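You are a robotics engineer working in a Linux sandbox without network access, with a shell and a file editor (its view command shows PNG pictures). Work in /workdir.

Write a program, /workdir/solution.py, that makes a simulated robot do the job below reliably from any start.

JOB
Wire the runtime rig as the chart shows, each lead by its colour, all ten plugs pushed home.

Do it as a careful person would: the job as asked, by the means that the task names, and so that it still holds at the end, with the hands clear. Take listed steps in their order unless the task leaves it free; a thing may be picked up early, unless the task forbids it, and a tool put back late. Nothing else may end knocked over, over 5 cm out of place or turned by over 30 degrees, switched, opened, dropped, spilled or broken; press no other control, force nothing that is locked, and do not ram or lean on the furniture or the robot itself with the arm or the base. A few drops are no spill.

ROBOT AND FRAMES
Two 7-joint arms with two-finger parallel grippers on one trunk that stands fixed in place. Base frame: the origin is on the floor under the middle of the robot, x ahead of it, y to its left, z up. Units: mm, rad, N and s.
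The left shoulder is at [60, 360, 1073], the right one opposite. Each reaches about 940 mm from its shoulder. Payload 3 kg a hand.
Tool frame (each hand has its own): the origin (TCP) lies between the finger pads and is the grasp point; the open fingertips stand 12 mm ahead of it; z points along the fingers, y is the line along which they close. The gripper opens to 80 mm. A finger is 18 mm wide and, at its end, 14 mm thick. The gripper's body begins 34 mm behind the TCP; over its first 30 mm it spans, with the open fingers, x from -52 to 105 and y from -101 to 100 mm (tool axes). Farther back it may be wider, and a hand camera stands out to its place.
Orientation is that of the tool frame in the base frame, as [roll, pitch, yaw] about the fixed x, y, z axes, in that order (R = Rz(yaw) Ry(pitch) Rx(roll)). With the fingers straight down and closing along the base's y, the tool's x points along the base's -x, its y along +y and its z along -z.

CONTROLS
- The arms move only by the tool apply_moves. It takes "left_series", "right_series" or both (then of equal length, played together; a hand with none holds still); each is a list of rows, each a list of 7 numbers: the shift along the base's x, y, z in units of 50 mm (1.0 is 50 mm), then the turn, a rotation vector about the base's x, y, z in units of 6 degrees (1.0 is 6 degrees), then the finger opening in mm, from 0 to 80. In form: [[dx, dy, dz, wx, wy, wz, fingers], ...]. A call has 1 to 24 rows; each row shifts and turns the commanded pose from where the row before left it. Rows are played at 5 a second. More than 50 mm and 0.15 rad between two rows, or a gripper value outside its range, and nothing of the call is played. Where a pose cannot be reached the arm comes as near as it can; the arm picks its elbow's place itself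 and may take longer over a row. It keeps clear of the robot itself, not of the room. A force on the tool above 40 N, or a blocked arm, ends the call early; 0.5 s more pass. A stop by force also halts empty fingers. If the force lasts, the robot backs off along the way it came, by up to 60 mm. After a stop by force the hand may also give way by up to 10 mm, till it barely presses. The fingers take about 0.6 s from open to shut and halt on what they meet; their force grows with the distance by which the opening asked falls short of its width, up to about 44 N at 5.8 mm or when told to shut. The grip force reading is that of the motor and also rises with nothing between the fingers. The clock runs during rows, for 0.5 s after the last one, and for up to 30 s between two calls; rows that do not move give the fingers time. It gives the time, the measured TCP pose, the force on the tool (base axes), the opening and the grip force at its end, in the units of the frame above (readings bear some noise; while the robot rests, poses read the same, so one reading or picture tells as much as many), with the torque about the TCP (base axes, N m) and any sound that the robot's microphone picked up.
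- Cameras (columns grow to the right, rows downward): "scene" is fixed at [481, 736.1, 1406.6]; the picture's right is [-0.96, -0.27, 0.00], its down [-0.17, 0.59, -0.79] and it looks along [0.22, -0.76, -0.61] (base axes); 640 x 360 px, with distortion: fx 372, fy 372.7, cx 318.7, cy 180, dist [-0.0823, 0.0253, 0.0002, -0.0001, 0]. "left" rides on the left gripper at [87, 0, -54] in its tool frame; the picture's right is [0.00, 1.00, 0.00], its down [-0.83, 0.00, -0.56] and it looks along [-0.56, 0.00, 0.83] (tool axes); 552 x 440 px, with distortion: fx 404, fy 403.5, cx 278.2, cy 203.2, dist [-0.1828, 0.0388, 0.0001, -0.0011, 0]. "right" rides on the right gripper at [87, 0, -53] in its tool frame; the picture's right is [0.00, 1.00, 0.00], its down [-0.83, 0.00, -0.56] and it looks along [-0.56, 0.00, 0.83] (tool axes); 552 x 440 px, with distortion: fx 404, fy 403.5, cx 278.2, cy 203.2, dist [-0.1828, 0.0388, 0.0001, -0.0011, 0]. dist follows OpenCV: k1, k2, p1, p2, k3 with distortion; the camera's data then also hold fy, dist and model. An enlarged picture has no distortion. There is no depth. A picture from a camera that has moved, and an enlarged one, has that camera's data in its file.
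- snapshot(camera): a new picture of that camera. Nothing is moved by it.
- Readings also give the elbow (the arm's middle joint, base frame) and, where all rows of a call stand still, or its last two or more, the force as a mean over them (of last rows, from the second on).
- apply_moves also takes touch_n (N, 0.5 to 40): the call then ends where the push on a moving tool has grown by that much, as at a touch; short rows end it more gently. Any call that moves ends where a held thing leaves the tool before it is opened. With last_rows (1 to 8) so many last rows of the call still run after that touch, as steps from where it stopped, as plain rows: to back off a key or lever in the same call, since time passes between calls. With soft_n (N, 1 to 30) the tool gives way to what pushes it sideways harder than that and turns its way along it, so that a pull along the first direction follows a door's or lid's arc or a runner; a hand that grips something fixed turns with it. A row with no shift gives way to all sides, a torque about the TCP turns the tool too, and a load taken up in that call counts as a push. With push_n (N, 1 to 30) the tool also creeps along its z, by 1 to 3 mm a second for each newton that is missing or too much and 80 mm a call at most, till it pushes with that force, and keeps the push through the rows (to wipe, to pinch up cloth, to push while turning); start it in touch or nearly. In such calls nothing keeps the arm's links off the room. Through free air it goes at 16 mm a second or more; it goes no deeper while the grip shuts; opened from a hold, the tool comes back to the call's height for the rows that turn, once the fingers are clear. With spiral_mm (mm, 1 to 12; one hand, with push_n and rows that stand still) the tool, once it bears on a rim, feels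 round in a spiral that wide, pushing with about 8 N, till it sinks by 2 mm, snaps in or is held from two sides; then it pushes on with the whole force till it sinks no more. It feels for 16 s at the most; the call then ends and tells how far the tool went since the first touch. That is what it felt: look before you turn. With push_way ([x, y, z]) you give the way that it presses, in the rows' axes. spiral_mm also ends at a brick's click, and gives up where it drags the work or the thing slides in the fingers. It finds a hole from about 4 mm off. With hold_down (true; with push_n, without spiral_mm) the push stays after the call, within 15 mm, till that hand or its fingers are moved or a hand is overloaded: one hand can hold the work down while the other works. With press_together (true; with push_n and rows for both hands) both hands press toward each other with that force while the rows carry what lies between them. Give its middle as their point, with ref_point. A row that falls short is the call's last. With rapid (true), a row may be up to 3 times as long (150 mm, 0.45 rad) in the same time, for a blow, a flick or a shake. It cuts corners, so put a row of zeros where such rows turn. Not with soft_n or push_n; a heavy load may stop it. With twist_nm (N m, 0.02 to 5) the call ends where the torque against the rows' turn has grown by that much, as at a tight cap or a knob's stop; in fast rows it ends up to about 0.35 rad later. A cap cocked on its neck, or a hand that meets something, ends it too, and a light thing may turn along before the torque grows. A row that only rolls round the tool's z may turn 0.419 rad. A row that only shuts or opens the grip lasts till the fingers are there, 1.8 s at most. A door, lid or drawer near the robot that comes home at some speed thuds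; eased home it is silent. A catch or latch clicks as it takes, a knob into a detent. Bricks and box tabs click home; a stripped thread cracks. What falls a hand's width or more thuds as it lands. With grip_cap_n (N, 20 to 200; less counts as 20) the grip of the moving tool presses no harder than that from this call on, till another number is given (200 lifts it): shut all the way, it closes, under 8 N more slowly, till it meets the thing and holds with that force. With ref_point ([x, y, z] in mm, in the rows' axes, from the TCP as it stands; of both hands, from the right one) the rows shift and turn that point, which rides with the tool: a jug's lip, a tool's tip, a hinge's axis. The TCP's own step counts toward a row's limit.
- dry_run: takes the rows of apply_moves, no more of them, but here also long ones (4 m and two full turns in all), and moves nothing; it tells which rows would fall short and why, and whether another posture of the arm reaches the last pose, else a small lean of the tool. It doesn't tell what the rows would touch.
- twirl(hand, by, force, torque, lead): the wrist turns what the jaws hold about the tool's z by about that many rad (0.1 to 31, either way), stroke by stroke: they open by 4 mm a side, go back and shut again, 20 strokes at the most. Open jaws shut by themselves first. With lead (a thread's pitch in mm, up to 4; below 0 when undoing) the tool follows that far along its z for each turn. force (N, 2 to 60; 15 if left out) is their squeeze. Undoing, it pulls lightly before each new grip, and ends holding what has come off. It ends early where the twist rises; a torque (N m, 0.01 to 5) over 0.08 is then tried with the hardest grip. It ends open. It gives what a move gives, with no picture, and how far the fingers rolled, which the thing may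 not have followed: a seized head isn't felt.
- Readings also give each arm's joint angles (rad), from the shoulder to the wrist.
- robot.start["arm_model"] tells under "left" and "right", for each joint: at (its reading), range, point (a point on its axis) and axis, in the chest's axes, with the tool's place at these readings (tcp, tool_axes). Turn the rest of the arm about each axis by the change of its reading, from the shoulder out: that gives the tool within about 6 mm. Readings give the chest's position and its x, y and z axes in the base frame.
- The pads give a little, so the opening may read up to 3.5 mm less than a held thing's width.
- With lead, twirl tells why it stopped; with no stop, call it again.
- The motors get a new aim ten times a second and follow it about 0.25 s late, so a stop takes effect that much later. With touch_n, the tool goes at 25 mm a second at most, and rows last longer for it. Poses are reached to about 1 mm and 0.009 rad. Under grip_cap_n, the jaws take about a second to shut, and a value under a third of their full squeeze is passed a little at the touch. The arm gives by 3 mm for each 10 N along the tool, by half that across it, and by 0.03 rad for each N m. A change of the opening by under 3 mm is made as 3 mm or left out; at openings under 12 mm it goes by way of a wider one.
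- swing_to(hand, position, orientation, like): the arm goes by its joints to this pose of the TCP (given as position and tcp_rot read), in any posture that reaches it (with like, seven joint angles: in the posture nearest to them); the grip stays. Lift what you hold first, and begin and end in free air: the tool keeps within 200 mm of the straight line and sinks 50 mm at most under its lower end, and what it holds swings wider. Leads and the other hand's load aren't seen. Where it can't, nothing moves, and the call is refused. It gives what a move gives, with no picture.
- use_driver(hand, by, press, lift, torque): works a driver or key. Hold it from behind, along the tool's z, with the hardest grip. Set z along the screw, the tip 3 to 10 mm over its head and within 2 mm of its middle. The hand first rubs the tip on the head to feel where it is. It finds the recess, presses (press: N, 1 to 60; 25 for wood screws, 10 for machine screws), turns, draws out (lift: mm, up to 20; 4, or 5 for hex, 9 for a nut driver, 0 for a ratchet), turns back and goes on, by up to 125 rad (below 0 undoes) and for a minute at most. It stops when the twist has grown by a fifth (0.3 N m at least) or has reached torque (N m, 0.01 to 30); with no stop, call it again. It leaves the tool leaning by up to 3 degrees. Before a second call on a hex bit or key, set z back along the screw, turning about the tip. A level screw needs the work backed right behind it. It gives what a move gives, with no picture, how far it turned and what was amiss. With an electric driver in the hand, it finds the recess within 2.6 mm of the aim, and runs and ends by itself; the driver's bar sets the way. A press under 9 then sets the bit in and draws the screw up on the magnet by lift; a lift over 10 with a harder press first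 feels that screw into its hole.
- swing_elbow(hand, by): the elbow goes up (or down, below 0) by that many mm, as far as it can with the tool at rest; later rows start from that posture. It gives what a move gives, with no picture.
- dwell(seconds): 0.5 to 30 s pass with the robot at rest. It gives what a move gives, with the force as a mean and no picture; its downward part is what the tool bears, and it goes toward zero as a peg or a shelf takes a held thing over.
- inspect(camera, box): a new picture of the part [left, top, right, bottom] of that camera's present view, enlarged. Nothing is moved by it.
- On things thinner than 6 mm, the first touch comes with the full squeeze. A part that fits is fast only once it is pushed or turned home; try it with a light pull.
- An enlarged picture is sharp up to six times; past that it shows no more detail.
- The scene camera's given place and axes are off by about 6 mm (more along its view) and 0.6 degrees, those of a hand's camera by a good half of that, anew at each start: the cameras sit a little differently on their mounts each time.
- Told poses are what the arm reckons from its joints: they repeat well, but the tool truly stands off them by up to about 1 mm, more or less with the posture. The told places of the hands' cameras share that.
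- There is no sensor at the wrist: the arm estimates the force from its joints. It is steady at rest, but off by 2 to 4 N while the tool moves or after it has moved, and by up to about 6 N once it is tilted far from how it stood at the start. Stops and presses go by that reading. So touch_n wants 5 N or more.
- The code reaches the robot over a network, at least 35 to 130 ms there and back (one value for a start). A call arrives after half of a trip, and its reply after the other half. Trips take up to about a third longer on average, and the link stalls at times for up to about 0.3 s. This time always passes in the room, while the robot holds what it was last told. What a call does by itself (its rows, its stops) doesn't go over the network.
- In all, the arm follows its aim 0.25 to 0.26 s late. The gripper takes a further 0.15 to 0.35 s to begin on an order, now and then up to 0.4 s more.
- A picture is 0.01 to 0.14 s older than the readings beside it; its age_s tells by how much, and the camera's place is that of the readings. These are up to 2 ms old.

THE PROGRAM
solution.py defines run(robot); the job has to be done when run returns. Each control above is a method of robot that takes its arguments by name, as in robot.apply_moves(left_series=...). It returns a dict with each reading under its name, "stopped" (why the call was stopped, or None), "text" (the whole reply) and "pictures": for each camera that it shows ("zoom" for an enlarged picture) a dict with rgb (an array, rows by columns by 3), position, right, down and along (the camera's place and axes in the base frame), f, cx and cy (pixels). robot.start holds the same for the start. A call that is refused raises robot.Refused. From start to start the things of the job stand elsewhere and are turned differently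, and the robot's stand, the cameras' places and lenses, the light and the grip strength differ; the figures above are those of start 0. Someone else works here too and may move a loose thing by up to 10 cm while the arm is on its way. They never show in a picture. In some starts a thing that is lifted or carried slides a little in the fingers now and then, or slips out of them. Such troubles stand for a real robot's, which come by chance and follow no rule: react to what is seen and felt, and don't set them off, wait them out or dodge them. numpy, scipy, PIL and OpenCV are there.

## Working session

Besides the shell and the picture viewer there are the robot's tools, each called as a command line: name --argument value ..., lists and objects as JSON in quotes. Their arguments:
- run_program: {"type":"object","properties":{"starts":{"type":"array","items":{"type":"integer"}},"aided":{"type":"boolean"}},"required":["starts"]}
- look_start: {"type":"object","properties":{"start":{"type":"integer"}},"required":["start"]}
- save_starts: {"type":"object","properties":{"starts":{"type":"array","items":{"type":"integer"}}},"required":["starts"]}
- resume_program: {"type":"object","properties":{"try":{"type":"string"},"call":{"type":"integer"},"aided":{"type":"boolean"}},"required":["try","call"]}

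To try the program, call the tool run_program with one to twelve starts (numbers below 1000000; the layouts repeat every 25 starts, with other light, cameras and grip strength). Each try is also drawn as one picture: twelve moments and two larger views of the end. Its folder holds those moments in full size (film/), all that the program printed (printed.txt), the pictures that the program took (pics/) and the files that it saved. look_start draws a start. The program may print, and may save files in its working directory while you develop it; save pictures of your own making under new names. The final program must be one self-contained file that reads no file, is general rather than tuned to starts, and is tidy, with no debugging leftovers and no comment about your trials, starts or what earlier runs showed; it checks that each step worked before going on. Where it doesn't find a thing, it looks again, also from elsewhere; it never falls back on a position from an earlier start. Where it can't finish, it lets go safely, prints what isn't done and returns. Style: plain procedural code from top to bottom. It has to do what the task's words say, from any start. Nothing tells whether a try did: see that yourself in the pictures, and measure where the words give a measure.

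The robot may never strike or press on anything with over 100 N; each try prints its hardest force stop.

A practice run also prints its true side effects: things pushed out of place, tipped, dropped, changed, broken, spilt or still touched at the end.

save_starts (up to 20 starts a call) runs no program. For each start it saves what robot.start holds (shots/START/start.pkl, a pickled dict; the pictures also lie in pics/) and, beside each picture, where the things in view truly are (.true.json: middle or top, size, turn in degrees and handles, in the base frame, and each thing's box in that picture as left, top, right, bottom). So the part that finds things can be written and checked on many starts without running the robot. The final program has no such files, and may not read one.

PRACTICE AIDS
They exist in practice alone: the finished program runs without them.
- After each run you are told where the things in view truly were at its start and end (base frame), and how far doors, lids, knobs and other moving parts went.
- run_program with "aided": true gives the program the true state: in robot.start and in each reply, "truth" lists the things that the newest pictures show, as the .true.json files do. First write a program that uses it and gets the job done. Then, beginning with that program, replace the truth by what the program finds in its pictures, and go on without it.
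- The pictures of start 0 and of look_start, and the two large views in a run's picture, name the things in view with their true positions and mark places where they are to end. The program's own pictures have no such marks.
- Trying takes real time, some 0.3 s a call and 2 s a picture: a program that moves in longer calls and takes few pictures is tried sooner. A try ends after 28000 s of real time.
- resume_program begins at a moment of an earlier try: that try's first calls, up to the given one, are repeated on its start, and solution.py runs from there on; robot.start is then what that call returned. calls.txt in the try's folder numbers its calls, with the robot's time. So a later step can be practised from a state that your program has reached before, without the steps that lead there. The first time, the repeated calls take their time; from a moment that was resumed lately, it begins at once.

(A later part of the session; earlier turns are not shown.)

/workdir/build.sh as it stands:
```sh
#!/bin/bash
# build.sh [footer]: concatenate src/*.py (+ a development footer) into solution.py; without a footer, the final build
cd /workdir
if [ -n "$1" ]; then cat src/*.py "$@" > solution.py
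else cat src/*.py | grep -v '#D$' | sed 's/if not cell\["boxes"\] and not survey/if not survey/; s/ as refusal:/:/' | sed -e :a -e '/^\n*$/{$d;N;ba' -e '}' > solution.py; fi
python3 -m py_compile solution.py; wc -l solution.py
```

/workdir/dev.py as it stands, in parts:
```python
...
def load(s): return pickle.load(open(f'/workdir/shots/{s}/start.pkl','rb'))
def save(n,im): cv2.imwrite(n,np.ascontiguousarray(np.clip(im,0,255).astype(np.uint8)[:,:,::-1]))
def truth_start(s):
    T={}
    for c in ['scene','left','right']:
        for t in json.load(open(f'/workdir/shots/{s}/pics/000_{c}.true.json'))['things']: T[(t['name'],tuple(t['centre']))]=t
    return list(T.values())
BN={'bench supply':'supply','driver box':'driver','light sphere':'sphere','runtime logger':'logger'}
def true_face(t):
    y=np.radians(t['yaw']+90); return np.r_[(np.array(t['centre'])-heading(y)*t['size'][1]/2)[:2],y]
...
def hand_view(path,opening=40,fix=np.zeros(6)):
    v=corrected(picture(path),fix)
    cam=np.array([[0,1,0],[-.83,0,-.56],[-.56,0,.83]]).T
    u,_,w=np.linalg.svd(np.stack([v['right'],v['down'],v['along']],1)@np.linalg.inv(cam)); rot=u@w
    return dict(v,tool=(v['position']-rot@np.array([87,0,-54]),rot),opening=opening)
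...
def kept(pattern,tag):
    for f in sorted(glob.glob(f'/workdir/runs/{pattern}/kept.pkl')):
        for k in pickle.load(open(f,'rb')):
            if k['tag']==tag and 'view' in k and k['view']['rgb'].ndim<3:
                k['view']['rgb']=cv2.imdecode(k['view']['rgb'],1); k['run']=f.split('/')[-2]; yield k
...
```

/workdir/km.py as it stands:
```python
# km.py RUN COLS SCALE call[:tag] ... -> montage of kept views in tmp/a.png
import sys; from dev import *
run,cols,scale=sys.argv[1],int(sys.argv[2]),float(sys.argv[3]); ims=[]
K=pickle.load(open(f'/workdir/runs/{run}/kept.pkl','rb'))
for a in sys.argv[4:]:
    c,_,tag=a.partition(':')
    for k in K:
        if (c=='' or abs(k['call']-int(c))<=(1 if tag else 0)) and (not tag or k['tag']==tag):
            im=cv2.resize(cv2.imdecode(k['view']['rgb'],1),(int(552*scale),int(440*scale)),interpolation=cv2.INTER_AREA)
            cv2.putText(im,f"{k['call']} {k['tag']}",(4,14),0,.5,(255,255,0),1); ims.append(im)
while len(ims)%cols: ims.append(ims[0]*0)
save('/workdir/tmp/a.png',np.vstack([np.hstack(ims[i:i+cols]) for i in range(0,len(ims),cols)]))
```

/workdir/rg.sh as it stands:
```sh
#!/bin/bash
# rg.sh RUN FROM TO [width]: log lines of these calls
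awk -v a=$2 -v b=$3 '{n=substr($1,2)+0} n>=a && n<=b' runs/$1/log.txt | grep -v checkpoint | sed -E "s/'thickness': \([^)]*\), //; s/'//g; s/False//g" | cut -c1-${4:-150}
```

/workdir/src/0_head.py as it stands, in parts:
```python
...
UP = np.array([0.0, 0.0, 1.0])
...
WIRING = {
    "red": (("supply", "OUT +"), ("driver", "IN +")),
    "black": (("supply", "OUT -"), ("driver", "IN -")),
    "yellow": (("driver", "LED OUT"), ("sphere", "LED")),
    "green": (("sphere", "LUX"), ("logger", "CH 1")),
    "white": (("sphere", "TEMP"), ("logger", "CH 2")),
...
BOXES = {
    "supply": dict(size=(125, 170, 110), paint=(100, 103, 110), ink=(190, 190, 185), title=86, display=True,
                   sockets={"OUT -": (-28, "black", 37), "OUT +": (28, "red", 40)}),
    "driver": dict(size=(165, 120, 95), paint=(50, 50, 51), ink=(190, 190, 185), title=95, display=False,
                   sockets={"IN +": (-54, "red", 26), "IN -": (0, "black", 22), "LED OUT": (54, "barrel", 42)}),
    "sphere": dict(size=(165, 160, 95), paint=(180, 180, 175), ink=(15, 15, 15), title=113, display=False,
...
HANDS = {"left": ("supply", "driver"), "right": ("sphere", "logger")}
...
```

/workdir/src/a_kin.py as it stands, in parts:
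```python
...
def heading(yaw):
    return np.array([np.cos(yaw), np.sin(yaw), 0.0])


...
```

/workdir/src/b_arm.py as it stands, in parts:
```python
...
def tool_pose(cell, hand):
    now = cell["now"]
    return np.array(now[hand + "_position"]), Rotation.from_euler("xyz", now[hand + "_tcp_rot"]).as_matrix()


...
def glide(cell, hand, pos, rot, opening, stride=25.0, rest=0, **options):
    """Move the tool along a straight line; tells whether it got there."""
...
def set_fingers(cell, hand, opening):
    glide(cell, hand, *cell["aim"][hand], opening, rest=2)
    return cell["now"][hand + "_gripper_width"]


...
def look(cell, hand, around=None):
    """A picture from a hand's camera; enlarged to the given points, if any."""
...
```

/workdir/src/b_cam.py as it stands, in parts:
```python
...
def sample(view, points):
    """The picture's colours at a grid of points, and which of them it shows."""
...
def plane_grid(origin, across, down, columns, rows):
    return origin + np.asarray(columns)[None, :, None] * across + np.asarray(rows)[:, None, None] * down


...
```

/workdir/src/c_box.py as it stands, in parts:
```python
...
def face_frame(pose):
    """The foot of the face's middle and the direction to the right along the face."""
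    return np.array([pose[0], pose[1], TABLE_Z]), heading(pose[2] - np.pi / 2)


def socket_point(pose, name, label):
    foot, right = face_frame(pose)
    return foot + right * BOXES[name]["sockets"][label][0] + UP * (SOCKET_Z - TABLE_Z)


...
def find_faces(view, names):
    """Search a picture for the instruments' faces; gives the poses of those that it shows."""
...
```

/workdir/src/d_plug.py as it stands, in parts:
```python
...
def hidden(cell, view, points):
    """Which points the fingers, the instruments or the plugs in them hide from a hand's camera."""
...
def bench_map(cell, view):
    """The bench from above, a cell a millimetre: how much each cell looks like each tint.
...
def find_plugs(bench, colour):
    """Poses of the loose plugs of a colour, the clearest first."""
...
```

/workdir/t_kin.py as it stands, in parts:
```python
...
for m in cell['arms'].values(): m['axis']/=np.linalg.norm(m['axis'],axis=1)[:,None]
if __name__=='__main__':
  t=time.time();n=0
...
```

View /workdir/tmp/a.png

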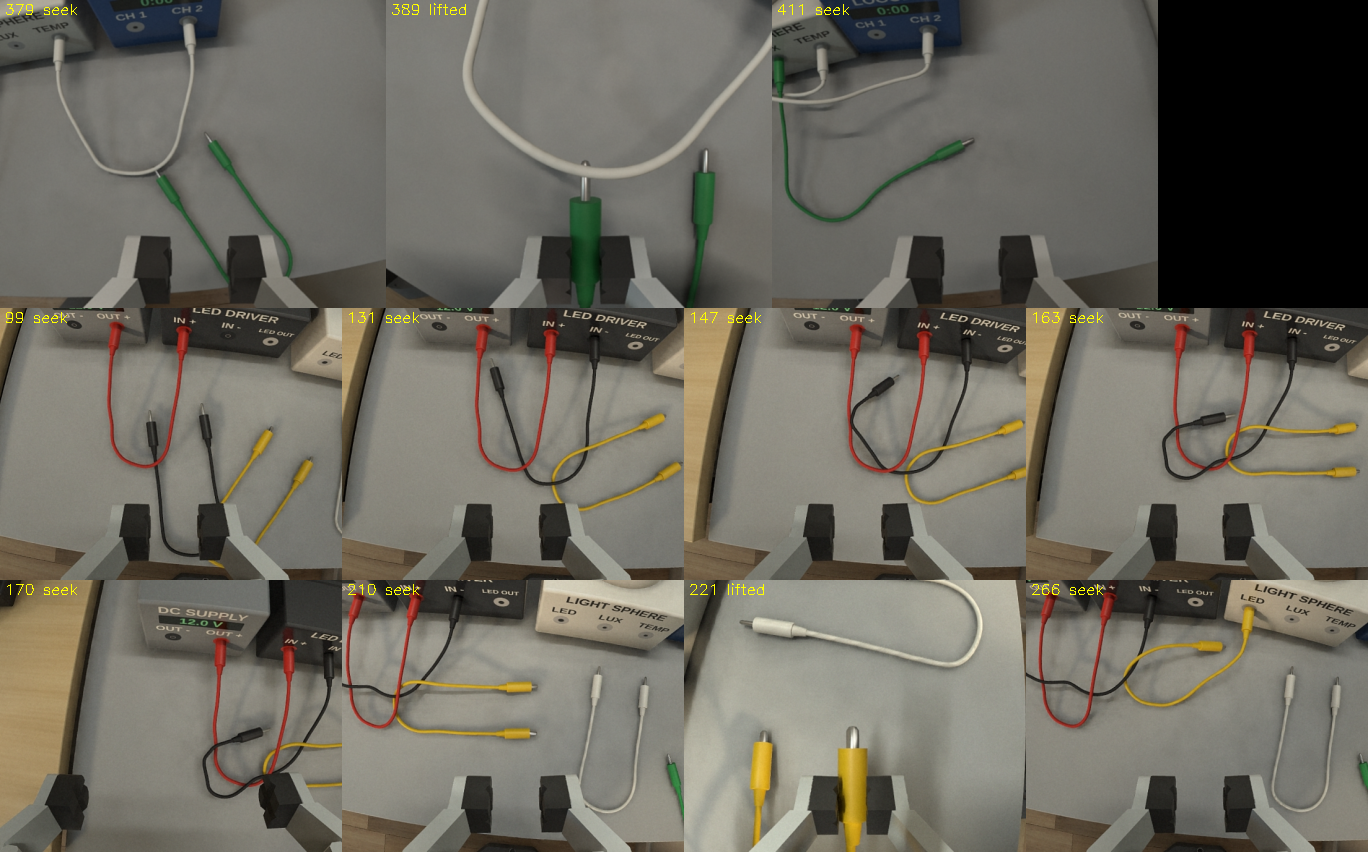

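```bash
cd /workdir && ./rg.sh 015_start7 97 99 170; ./rg.sh 015_start7 131 131 170;  ./rg.sh 015_start7 264 272 130; cat > t15.py <<'EOF'
import sys; from dev import *
def log(*a): pass
run,call,col=sys.argv[1],int(sys.argv[2]),sys.argv[3]
for k in kept(run,sys.argv[4] if len(sys.argv)>4 else 'seek'):
    if k['call']==call:
        b=bench_map(k['cell'],k['view']); import dev; dev.PLUG_LIKENESS=0.3
        print([(p['pose']*[1,1,57.3],round(p['likeness'],2)) for p in find_plugs(b,col)], b['corner'])
        n=len(b[col]); g=plane_grid(np.r_[b['corner'],746],heading(0),heading(np.pi/2),np.arange(n),np.arange(n))
        im=np.hstack([sample(k['view'],g)[0], 255*np.dstack([b[col],b[col]*.5,b['doubt']])])
        save('/workdir/tmp/a.png',cv2.resize(im,None,fx=1.2,fy=1.2))
EOF
python3 t15.py 015_start7 266 yellow
```

```text
[99] seek black 167 [[682.0, 134.7, 13.3, 78.3], [666.4, 200.2, 12.9, 77.0]] true [[668, 200, 746, 13, 0], [683, 135, 746, 14, 0]]
[99] plan black (driver, IN -) [[682.0, 134.7, 13.3, 78.3]] {tilt: 0.77, back: 23.0, skew: 0.0, opening: 24.5, cost: 0.07, roll: 0.0, hand: left}
[99] plan black (supply, OUT -) [[666.4, 200.2, 12.9, 77.0]] {tilt: 0.77, back: 23.0, skew: 0.0, opening: 24.5, cost: 3.92, roll: 0.0, hand: left}
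[131] seek black 200 [[741.4, 237.1, 21.3, 78.5]] true [[741, 236, 746, 21, 0], [777, 118, 782, 0, -1]]
[131] plan black (supply, OUT -) [[741.4, 237.1, 21.3, 78.5]] None
[131] SHIFT black [[741.4, 237.1, 21.3, 78.5]] {tilt: 0.38, back: 77.0, skew: 0.0, opening: 24.5, cost: 7.24, hand: left, aim: [658.0, 297.0, 756.0]}
[264] seek yellow 34 [[750.4, 42.7, -87.0, 77.1]] true [[747, 40, 752, -85, -26], [774, -1, 782, -4, 0]]
[264] plan yellow (driver, LED OUT) [[750.4, 42.7, -87.0, 77.1]] None
[266] seek yellow 43 [[750.4, 43.1, -86.8, 77.9]] true [[747, 40, 752, -85, -26], [774, -1, 782, -4, 0]]
[266] plan yellow (driver, LED OUT) [[750.4, 43.1, -86.8, 77.9]] None
[268] seek yellow 43 [[750.4, 42.8, -86.8, 77.5]] true [[747, 40, 752, -85, -26], [774, -1, 782, -4, 0]]
[268] plan yellow (driver, LED OUT) [[750.4, 42.8, -86.8, 77.5]] None
[270] seek yellow 43 [[750.4, 42.7, -86.9, 77.3]] true [[747, 40, 752, -85, -26], [774, -1, 782, -4, 0]]
[270] plan yellow (driver, LED OUT) [[750.4, 42.7, -86.9, 77.3]] None
[272] seek yellow 43 [[750.5, 42.8, -86.8, 78.8]] true [[747, 40, 752, -85, -26], [774, -1, 782, -4, 0]]
[272] plan yellow (driver, LED OUT) [[750.5, 42.8, -86.8, 78.8]] None
[(array([750.41,  43.08, -86.8 ]), np.float64(0.78)), (array([718.99, 136.24, -37.2 ]), np.float64(0.4))] [ 351. -217.]
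```

```bash
cd /workdir && cat > t16.py <<'EOF'
from dev import *
COL=dict(red=(220,40,40),black=(0,0,0),yellow=(230,190,0),green=(0,150,50),white=(255,255,255))
def layout(s):
    T=truth_start(s); B={BN[t['name']]:true_face(t) for t in T if t['name'] in BN}
    P={c:[t for t in T if t['name']==c+' plug'] for c in COL}; L={c:[t for t in T if t['name']==c+' lead'] for c in COL}
    return B,P,L
def ucurve(ps,lead):
    y=np.radians(ps[0]['yaw']+90); h=heading(y)[:2]; n=heading(y+np.pi/2)[:2]
    if len(ps)==2: mid=(np.array(ps[0]['centre'][:2])+ps[1]['centre'][:2])/2
    else:
        p=np.array(ps[0]['centre'][:2]); mid=p+n*33*np.sign((np.array(lead[0]['centre'][:2])-p)@n) if lead else p
    a=np.linspace(-np.pi/2,np.pi/2,20); base=mid-h*(28+96)
    return np.vstack([mid-n*33]+[base-h*33*np.cos(t)+n*33*np.sin(t) for t in a]+[mid+n*33]),[mid-n*33,mid+n*33],h
if __name__=='__main__':
  ims=[]
  for s in range(25):
    B,P,L=layout(s); im=np.full((160,340,3),150,np.uint8)
    x0=np.max([b[0] for b in B.values()]); y0=np.mean([b[1]-dict(supply=167,driver=0,sphere=-185,logger=-351)[n] for n,b in B.items()])
    px=lambda p:(int((-(p[1]-y0)+310)*.42),int((x0-p[0]+25)*.42))
    for n,b in B.items():
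        f,r=face_frame(b); w=BOXES[n]['size'][0]/2
        cv2.line(im,px(f-r*w),px(f+r*w),(60,60,200),2)
    for c,pair in WIRING.items():
        for n,l in pair:
            if n in B: cv2.circle(im,px(socket_point(B[n],n,l)),3,COL[c],-1)
    for c in COL:
        if P[c]:
            u,ps,h=ucurve(P[c],L[c]); cv2.polylines(im,[np.array([px(p) for p in u])],False,COL[c],1,cv2.LINE_AA)
            for p in ps: cv2.line(im,px(p-h*20),px(p+h*20),COL[c],4)
    cv2.putText(im,str(s),(2,155),0,.5,(0,0,255),1); im[:,-2:]=0; im[-1]=0; ims.append(im)
  ims+=[ims[0]*0]*3
  save('/workdir/tmp/a.png',np.vstack([np.hstack(ims[i:i+4]) for i in range(0,28,4)]))
EOF
python3 t16.py
```

```text
Traceback (most recent call last):
  File "/workdir/t16.py", line 18, in <module>
    x0=np.max([b[0] for b in B.values()]); y0=np.mean([b[1]-dict(supply=167,driver=0,sphere=-185,logger=-351)[n] for n,b in B.items()])
ValueError: zero-size array to reduction operation maximum which has no identity
```

```bash
cd /workdir && python3 - <<'EOF'
import re
s=open('t16.py').read()
s=s.replace("    P={c:","""    if not B:
        v=hand_view(f'/workdir/shots/{s}/pics/000_left'); B=find_faces(v,list(BOXES))
        if not B: B=find_faces(hand_view(f'/workdir/shots/{s}/pics/000_right'),list(BOXES))
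        if not B:
            ps=np.array([t['centre'] for t in T if t['name'].endswith(' plug')]); B=dict(driver=np.r_[ps[:,0].mean()+115,ps[:,1].mean()+70,0])
    P={c:""")
s=s.replace("from dev import *","from dev import *\nimport dev; dev.log=lambda *a:None")
open('t16.py','w').write(s)
EOF
python3 t16.py
```

```text
(no output)
```

View /workdir/tmp/a.png

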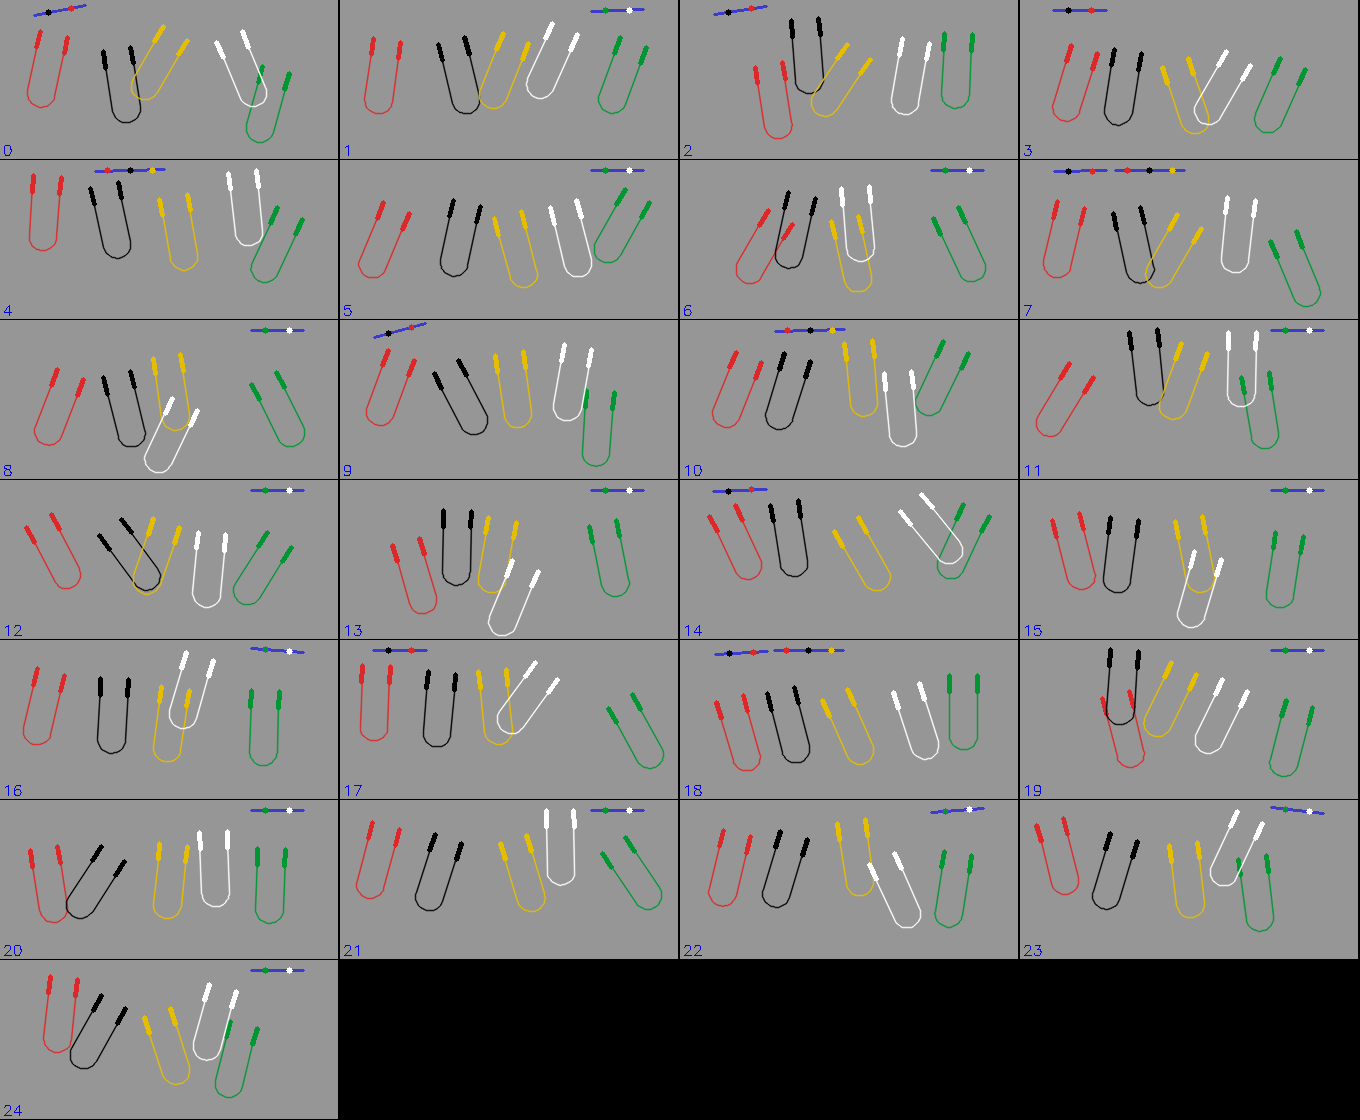

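```bash
cd /workdir && cat > t17.py <<'EOF'
from t16 import *
ims=[]
for s in range(25):
    B,P,L=layout(s); U={}
    for c in COL:
        if P[c]:
            u,ps,h=ucurve(P[c],L[c]); u=np.vstack([ps[0]+h*20,u,ps[1]+h*20]); d=np.r_[0,np.cumsum(np.linalg.norm(np.diff(u,axis=0),axis=1))]
            t=np.arange(0,d[-1],2); U[c]=np.c_[np.interp(t,d,u[:,0]),np.interp(t,d,u[:,1])]
    cs=list(U)
    for i,a in enumerate(cs):
        for b in cs[i+1:]:
            D=np.linalg.norm(U[a][:,None]-U[b][None],axis=2)
            if D.min()<3:
                p=np.r_[U[a][(D<3).any(axis=1)].mean(axis=0),744]; best=None
                for h in ('left','right'):
                    v=hand_view(f'/workdir/shots/{s}/pics/000_{h}',80)
                    g=plane_grid(p,-heading(np.pi/2),-heading(0),np.arange(-60,60,.55),np.arange(-55,55,.55)); im,seen=sample(v,g)
                    seen&=~hidden(dict(boxes={},plugged={}),v,g)
                    sc=seen[50:-50,50:-50].mean()-0.001*np.linalg.norm(v['origin']-p)
                    if best is None or sc>best[0]: best=(sc,im)
                im=np.ascontiguousarray(best[1].astype(np.uint8)); cv2.putText(im,f'{s} {a}/{b}',(2,12),0,.45,(0,0,255),1); ims.append(im)
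print(len(ims))
while len(ims)%6: ims.append(ims[0]*0)
save('/workdir/tmp/a.png',np.vstack([np.hstack(ims[i:i+6]) for i in range(0,len(ims),6)]))
EOF
python3 t17.py
```

```text
21
```

View /workdir/tmp/a.png

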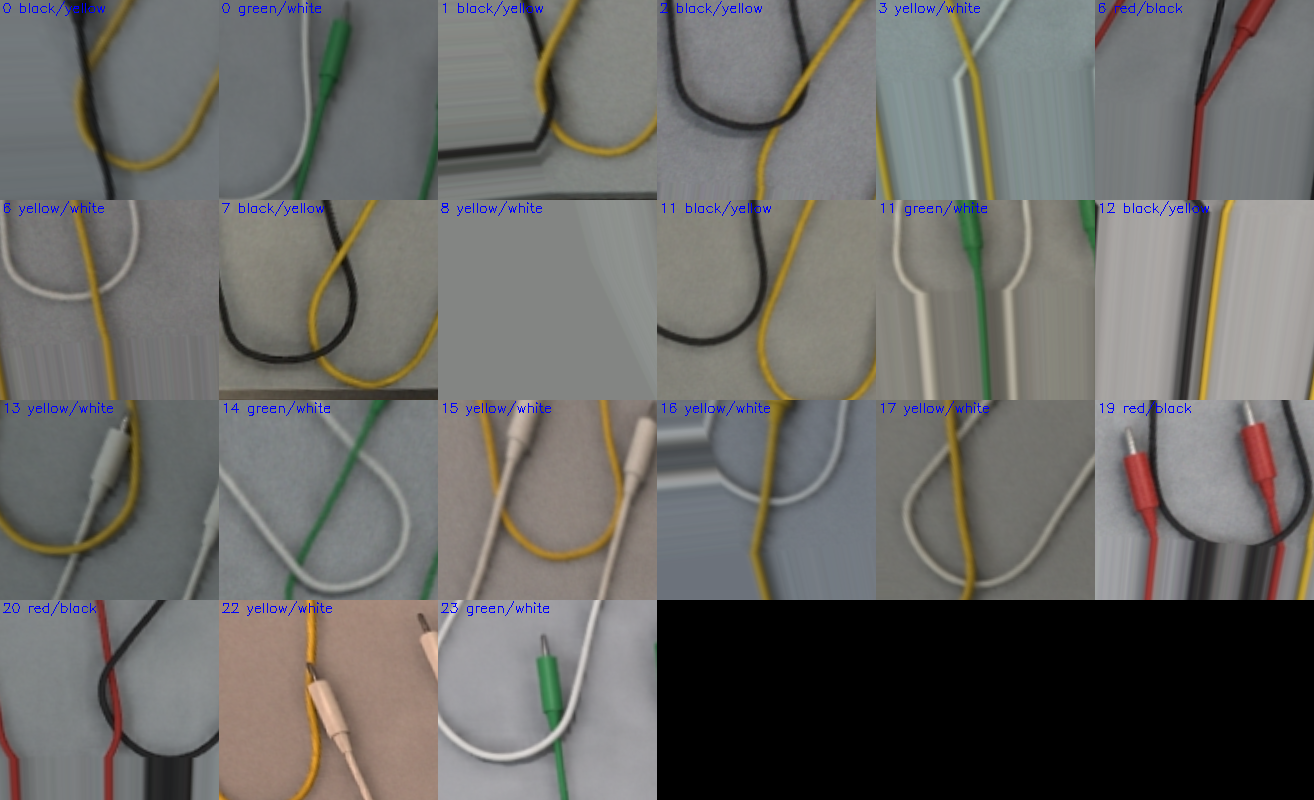

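```bash
cd /workdir
./rg.sh 015_start17 394 396 130 | head -3; ./rg.sh 015_start17 409 411 130;  ./rg.sh 015_start17 442 452 130; python3 km.py 015_start17 2 1 446:final 428:socket; ./rg.sh 015_start16 1 30 150 | grep -E "calib|BACKED"
```

```text
[394] shoulder [ 23.3  0.7 -10.7] [ 23.1  0.7 -11.4] true [([ 24.9,  0.2, -10.5,  0.3,  0. ])]
[394] socket (sphere, LUX) [ 739.6 -215.8 782. ] [ 739.6 -215.8  0. ] [([ 741., -217.,  0.])] force [0.0, -3.4, 2.7]
[409] PLUGGED green (sphere, LUX) 592.8
[411] seek green -428 [[612.0, -412.6, -69.4, 88.1]] true [[716, -234, 781, 6, 2], [614, -416, 746, -70, 0]]
[411] plan green (logger, CH 1) [[612.0, -412.6, -69.4, 88.1]] {tilt: 0.77, back: 23.0, skew: 0.0, opening: 23.5, cost: 0.02, roll
[442] PLUGGED green (logger, CH 1) 634.1
[444] seated (logger, CH 2) 0.94 -0.9 1.0
[444] seated (logger, CH 1) 0.77 0.1 0.4
[446] seated (sphere, LED) 0.01 -10.7 4.7
[446] seated (sphere, TEMP) 0.27 -14.3 6.0
[446] seated (sphere, LUX) 0.26 -8.9 -5.8
[448] MISSING [(sphere, LED), (sphere, TEMP), (sphere, LUX)]
[448] face sphere 0.6389679430297955 [-0.7 -0.7 -0.8]
[450] seated (driver, IN +) 0.83 1.2 0.2
[450] seated (driver, IN -) 0.92 -0.0 0.9
[450] seated (driver, LED OUT) 0.76 -0.8 0.9
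[14] calibrated 35 0.43 {supply: ([777. , 285.2, 16.9]), driver: ([789.9, 118.4,  0. ]), sphere: ([789.8, -66.6,  0. ]), logger: ([ 768.8, -228.2,  -5
```

```bash
cd /workdir && cat > foot/x1.py <<'EOF'

def run(robot):
    import pickle
    cells = pickle.load(open("/workdir/runs/015_start18/cells.pkl", "rb"))
    c = cells[max(k for k in cells if k <= 157)]
    cell = dict(c, robot=robot, now=robot.start)
    cell["aim"] = {h: tool_pose(cell, h) for h in HANDS}
    ims = []
    def note():
        print(tool_pose(cell, "left")[0], cell["now"]["left_force"], cell["now"]["left_gripper_width"], bool(cell["now"]["stopped"]))
        ims.append(look(cell, "left")["rgb"])
    set_fingers(cell, "left", 20)
    pos, rot = cell["aim"]["left"]
    glide(cell, "left", pos + UP * 26 - rot[:, 2] * 4, rot, 20, stride=8); note()
    set_fingers(cell, "left", 0); note()
    for k in range(4):
        pos, rot = cell["aim"]["left"]
        glide(cell, "left", pos - rot[:, 2] * 18 + UP * 8, rot, 0, touch_n=10); note()
    ims = [cv2.resize(i, None, fx=.7, fy=.7, interpolation=cv2.INTER_AREA) for i in ims]
    cv2.imwrite("m.png", np.vstack([np.hstack(ims[:3]), np.hstack(ims[3:])])[:, :, ::-1])
EOF
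./build.sh foot/dev.py foot/x1.py
```

```text
1472 solution.py
```

resume_program --try "015_start18" --call 157

```text
start 18: the program ran to its end; ended at 259 s after 13 calls; force stops 0; side effects: rig supply was pushed out of place; rig red lead is still touched; picture: runs/017_start18/film.png
truly, at the start (base frame, mm): black lead middle [579.0, 7.0, 743.0]; black plug middle [666.0, 63.0, 746.0], turned -76.0 degrees; black plug middle [682.0, -1.0, 746.0], turned -76.0 degrees; red lead middle [559.0, 126.0, 743.0]; red plug middle [645.0, 184.0, 746.0], turned -74.0 degrees; red plug middle [663.0, 121.0, 746.0], turned -74.0 degrees; yellow lead middle [576.0, -140.0, 743.0]; yellow plug middle [651.0, -71.0, 746.0], turned -66.0 degrees; yellow plug middle [677.0, -132.0, 746.0], turned -66.0 degrees; green lead middle [612.0, -399.0, 743.0]; green plug middle [709.0, -366.0, 746.0], turned -90.0 degrees; green plug middle [709.0, -432.0, 746.0], turned -90.0 degrees; white lead middle [588.0, -298.0, 743.0]; white plug middle [670.0, -237.0, 746.0], turned -72.0 degrees; white plug middle [691.0, -300.0, 746.0], turned -72.0 degrees
truly, at the end (base frame, mm): black lead middle [688.0, 87.0, 797.0]; black plug middle [767.0, 184.0, 822.0], turned -91.0 degrees; black plug middle [773.0, -19.0, 782.0], turned -95.0 degrees; red lead middle [723.0, 118.0, 856.0]; red plug middle [762.0, 129.0, 823.0], turned -94.0 degrees; red plug middle [777.0, 35.0, 782.0], turned -97.0 degrees; yellow lead middle [576.0, -140.0, 743.0]; yellow plug middle [677.0, -132.0, 746.0], turned -66.0 degrees; green lead middle [612.0, -399.0, 743.0]; green plug middle [709.0, -366.0, 746.0], turned -90.0 degrees; green plug middle [709.0, -432.0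, 746.0], turned -90.0 degrees; white lead middle [588.0, -298.0, 743.0]; white plug middle [670.0, -237.0, 746.0], turned -72.0 degrees; white plug middle [691.0, -300.0, 746.0], turned -72.0 degrees; bench supply middle [862.0, 148.0, 813.0], turned -95.0 degrees; driver box middle [845.0, -26.0, 788.0], turned -95.0 degrees
[758.1 151.9 815.8] [-7.2, -4.8, -10.6] 19.7 False
[762.  155.1 820.6] [-1.1, -1.8, -3.1] 0.0 False
[748.3 152.1 838.3] [-0.5, -3.1, -11.1] 0.0 False
[736.1 154.1 859.8] [0.3, -2.8, -14.2] 0.0 False
[725.3 151.8 879.5] [2.9, -2.7, -20.6] 0.0 False
[713.6 151.5 900. ] [5.4, -4.6, -22.0] 0.0 False
```

View /workdir/runs/017_start18/m.png

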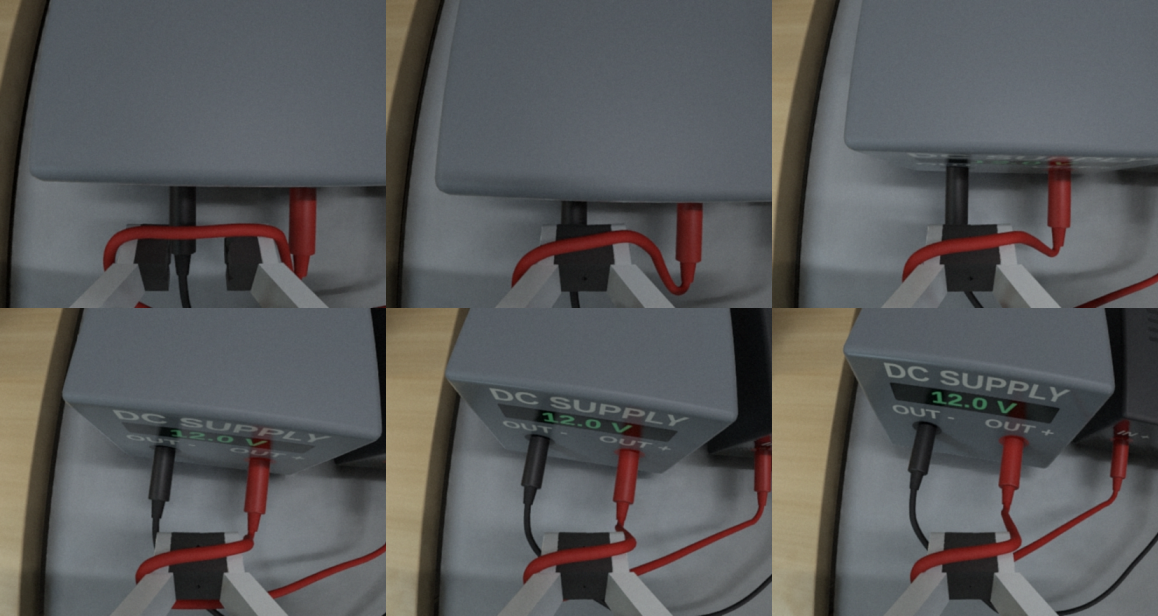

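```bash
cd /workdir
./rg.sh 015_start18 360 372 150; python3 km.py 015_start18 3 0.8 329:lanes 362:seek 370:seek
```

```text
[360] PLUGGED green (sphere, LUX) 601.1
[362] seek green -419 [[733.5, -450.0, -61.4, 84.8]] true [[775, -217, 782, -1, 1], [734, -451, 746, -62, 0]]
[362] plan green (logger, CH 1) [[733.5, -450.0, -61.4, 84.8]] None
[364] seek green -442 [[733.4, -449.4, -61.5, 84.8]] true [[775, -217, 782, -1, 1], [734, -451, 746, -62, 0]]
[364] plan green (logger, CH 1) [[733.4, -449.4, -61.5, 84.8]] None
[366] seek green -441 [[733.5, -449.4, -61.5, 85.2]] true [[775, -217, 782, -1, 1], [734, -451, 746, -62, 0]]
[366] plan green (logger, CH 1) [[733.5, -449.4, -61.5, 85.2]] None
[368] seek green -441 [[733.5, -449.4, -61.4, 85.2]] true [[775, -217, 782, -1, 1], [734, -451, 746, -62, 0]]
[368] plan green (logger, CH 1) [[733.5, -449.4, -61.4, 85.2]] None
[370] seek green -441 [[733.5, -449.3, -61.2, 84.9]] true [[775, -217, 782, -1, 1], [734, -451, 746, -62, 0]]
[370] plan green (logger, CH 1) [[733.5, -449.3, -61.2, 84.9]] None
[372] seated (logger, CH 2) 0.94 1.5 -0.3
```

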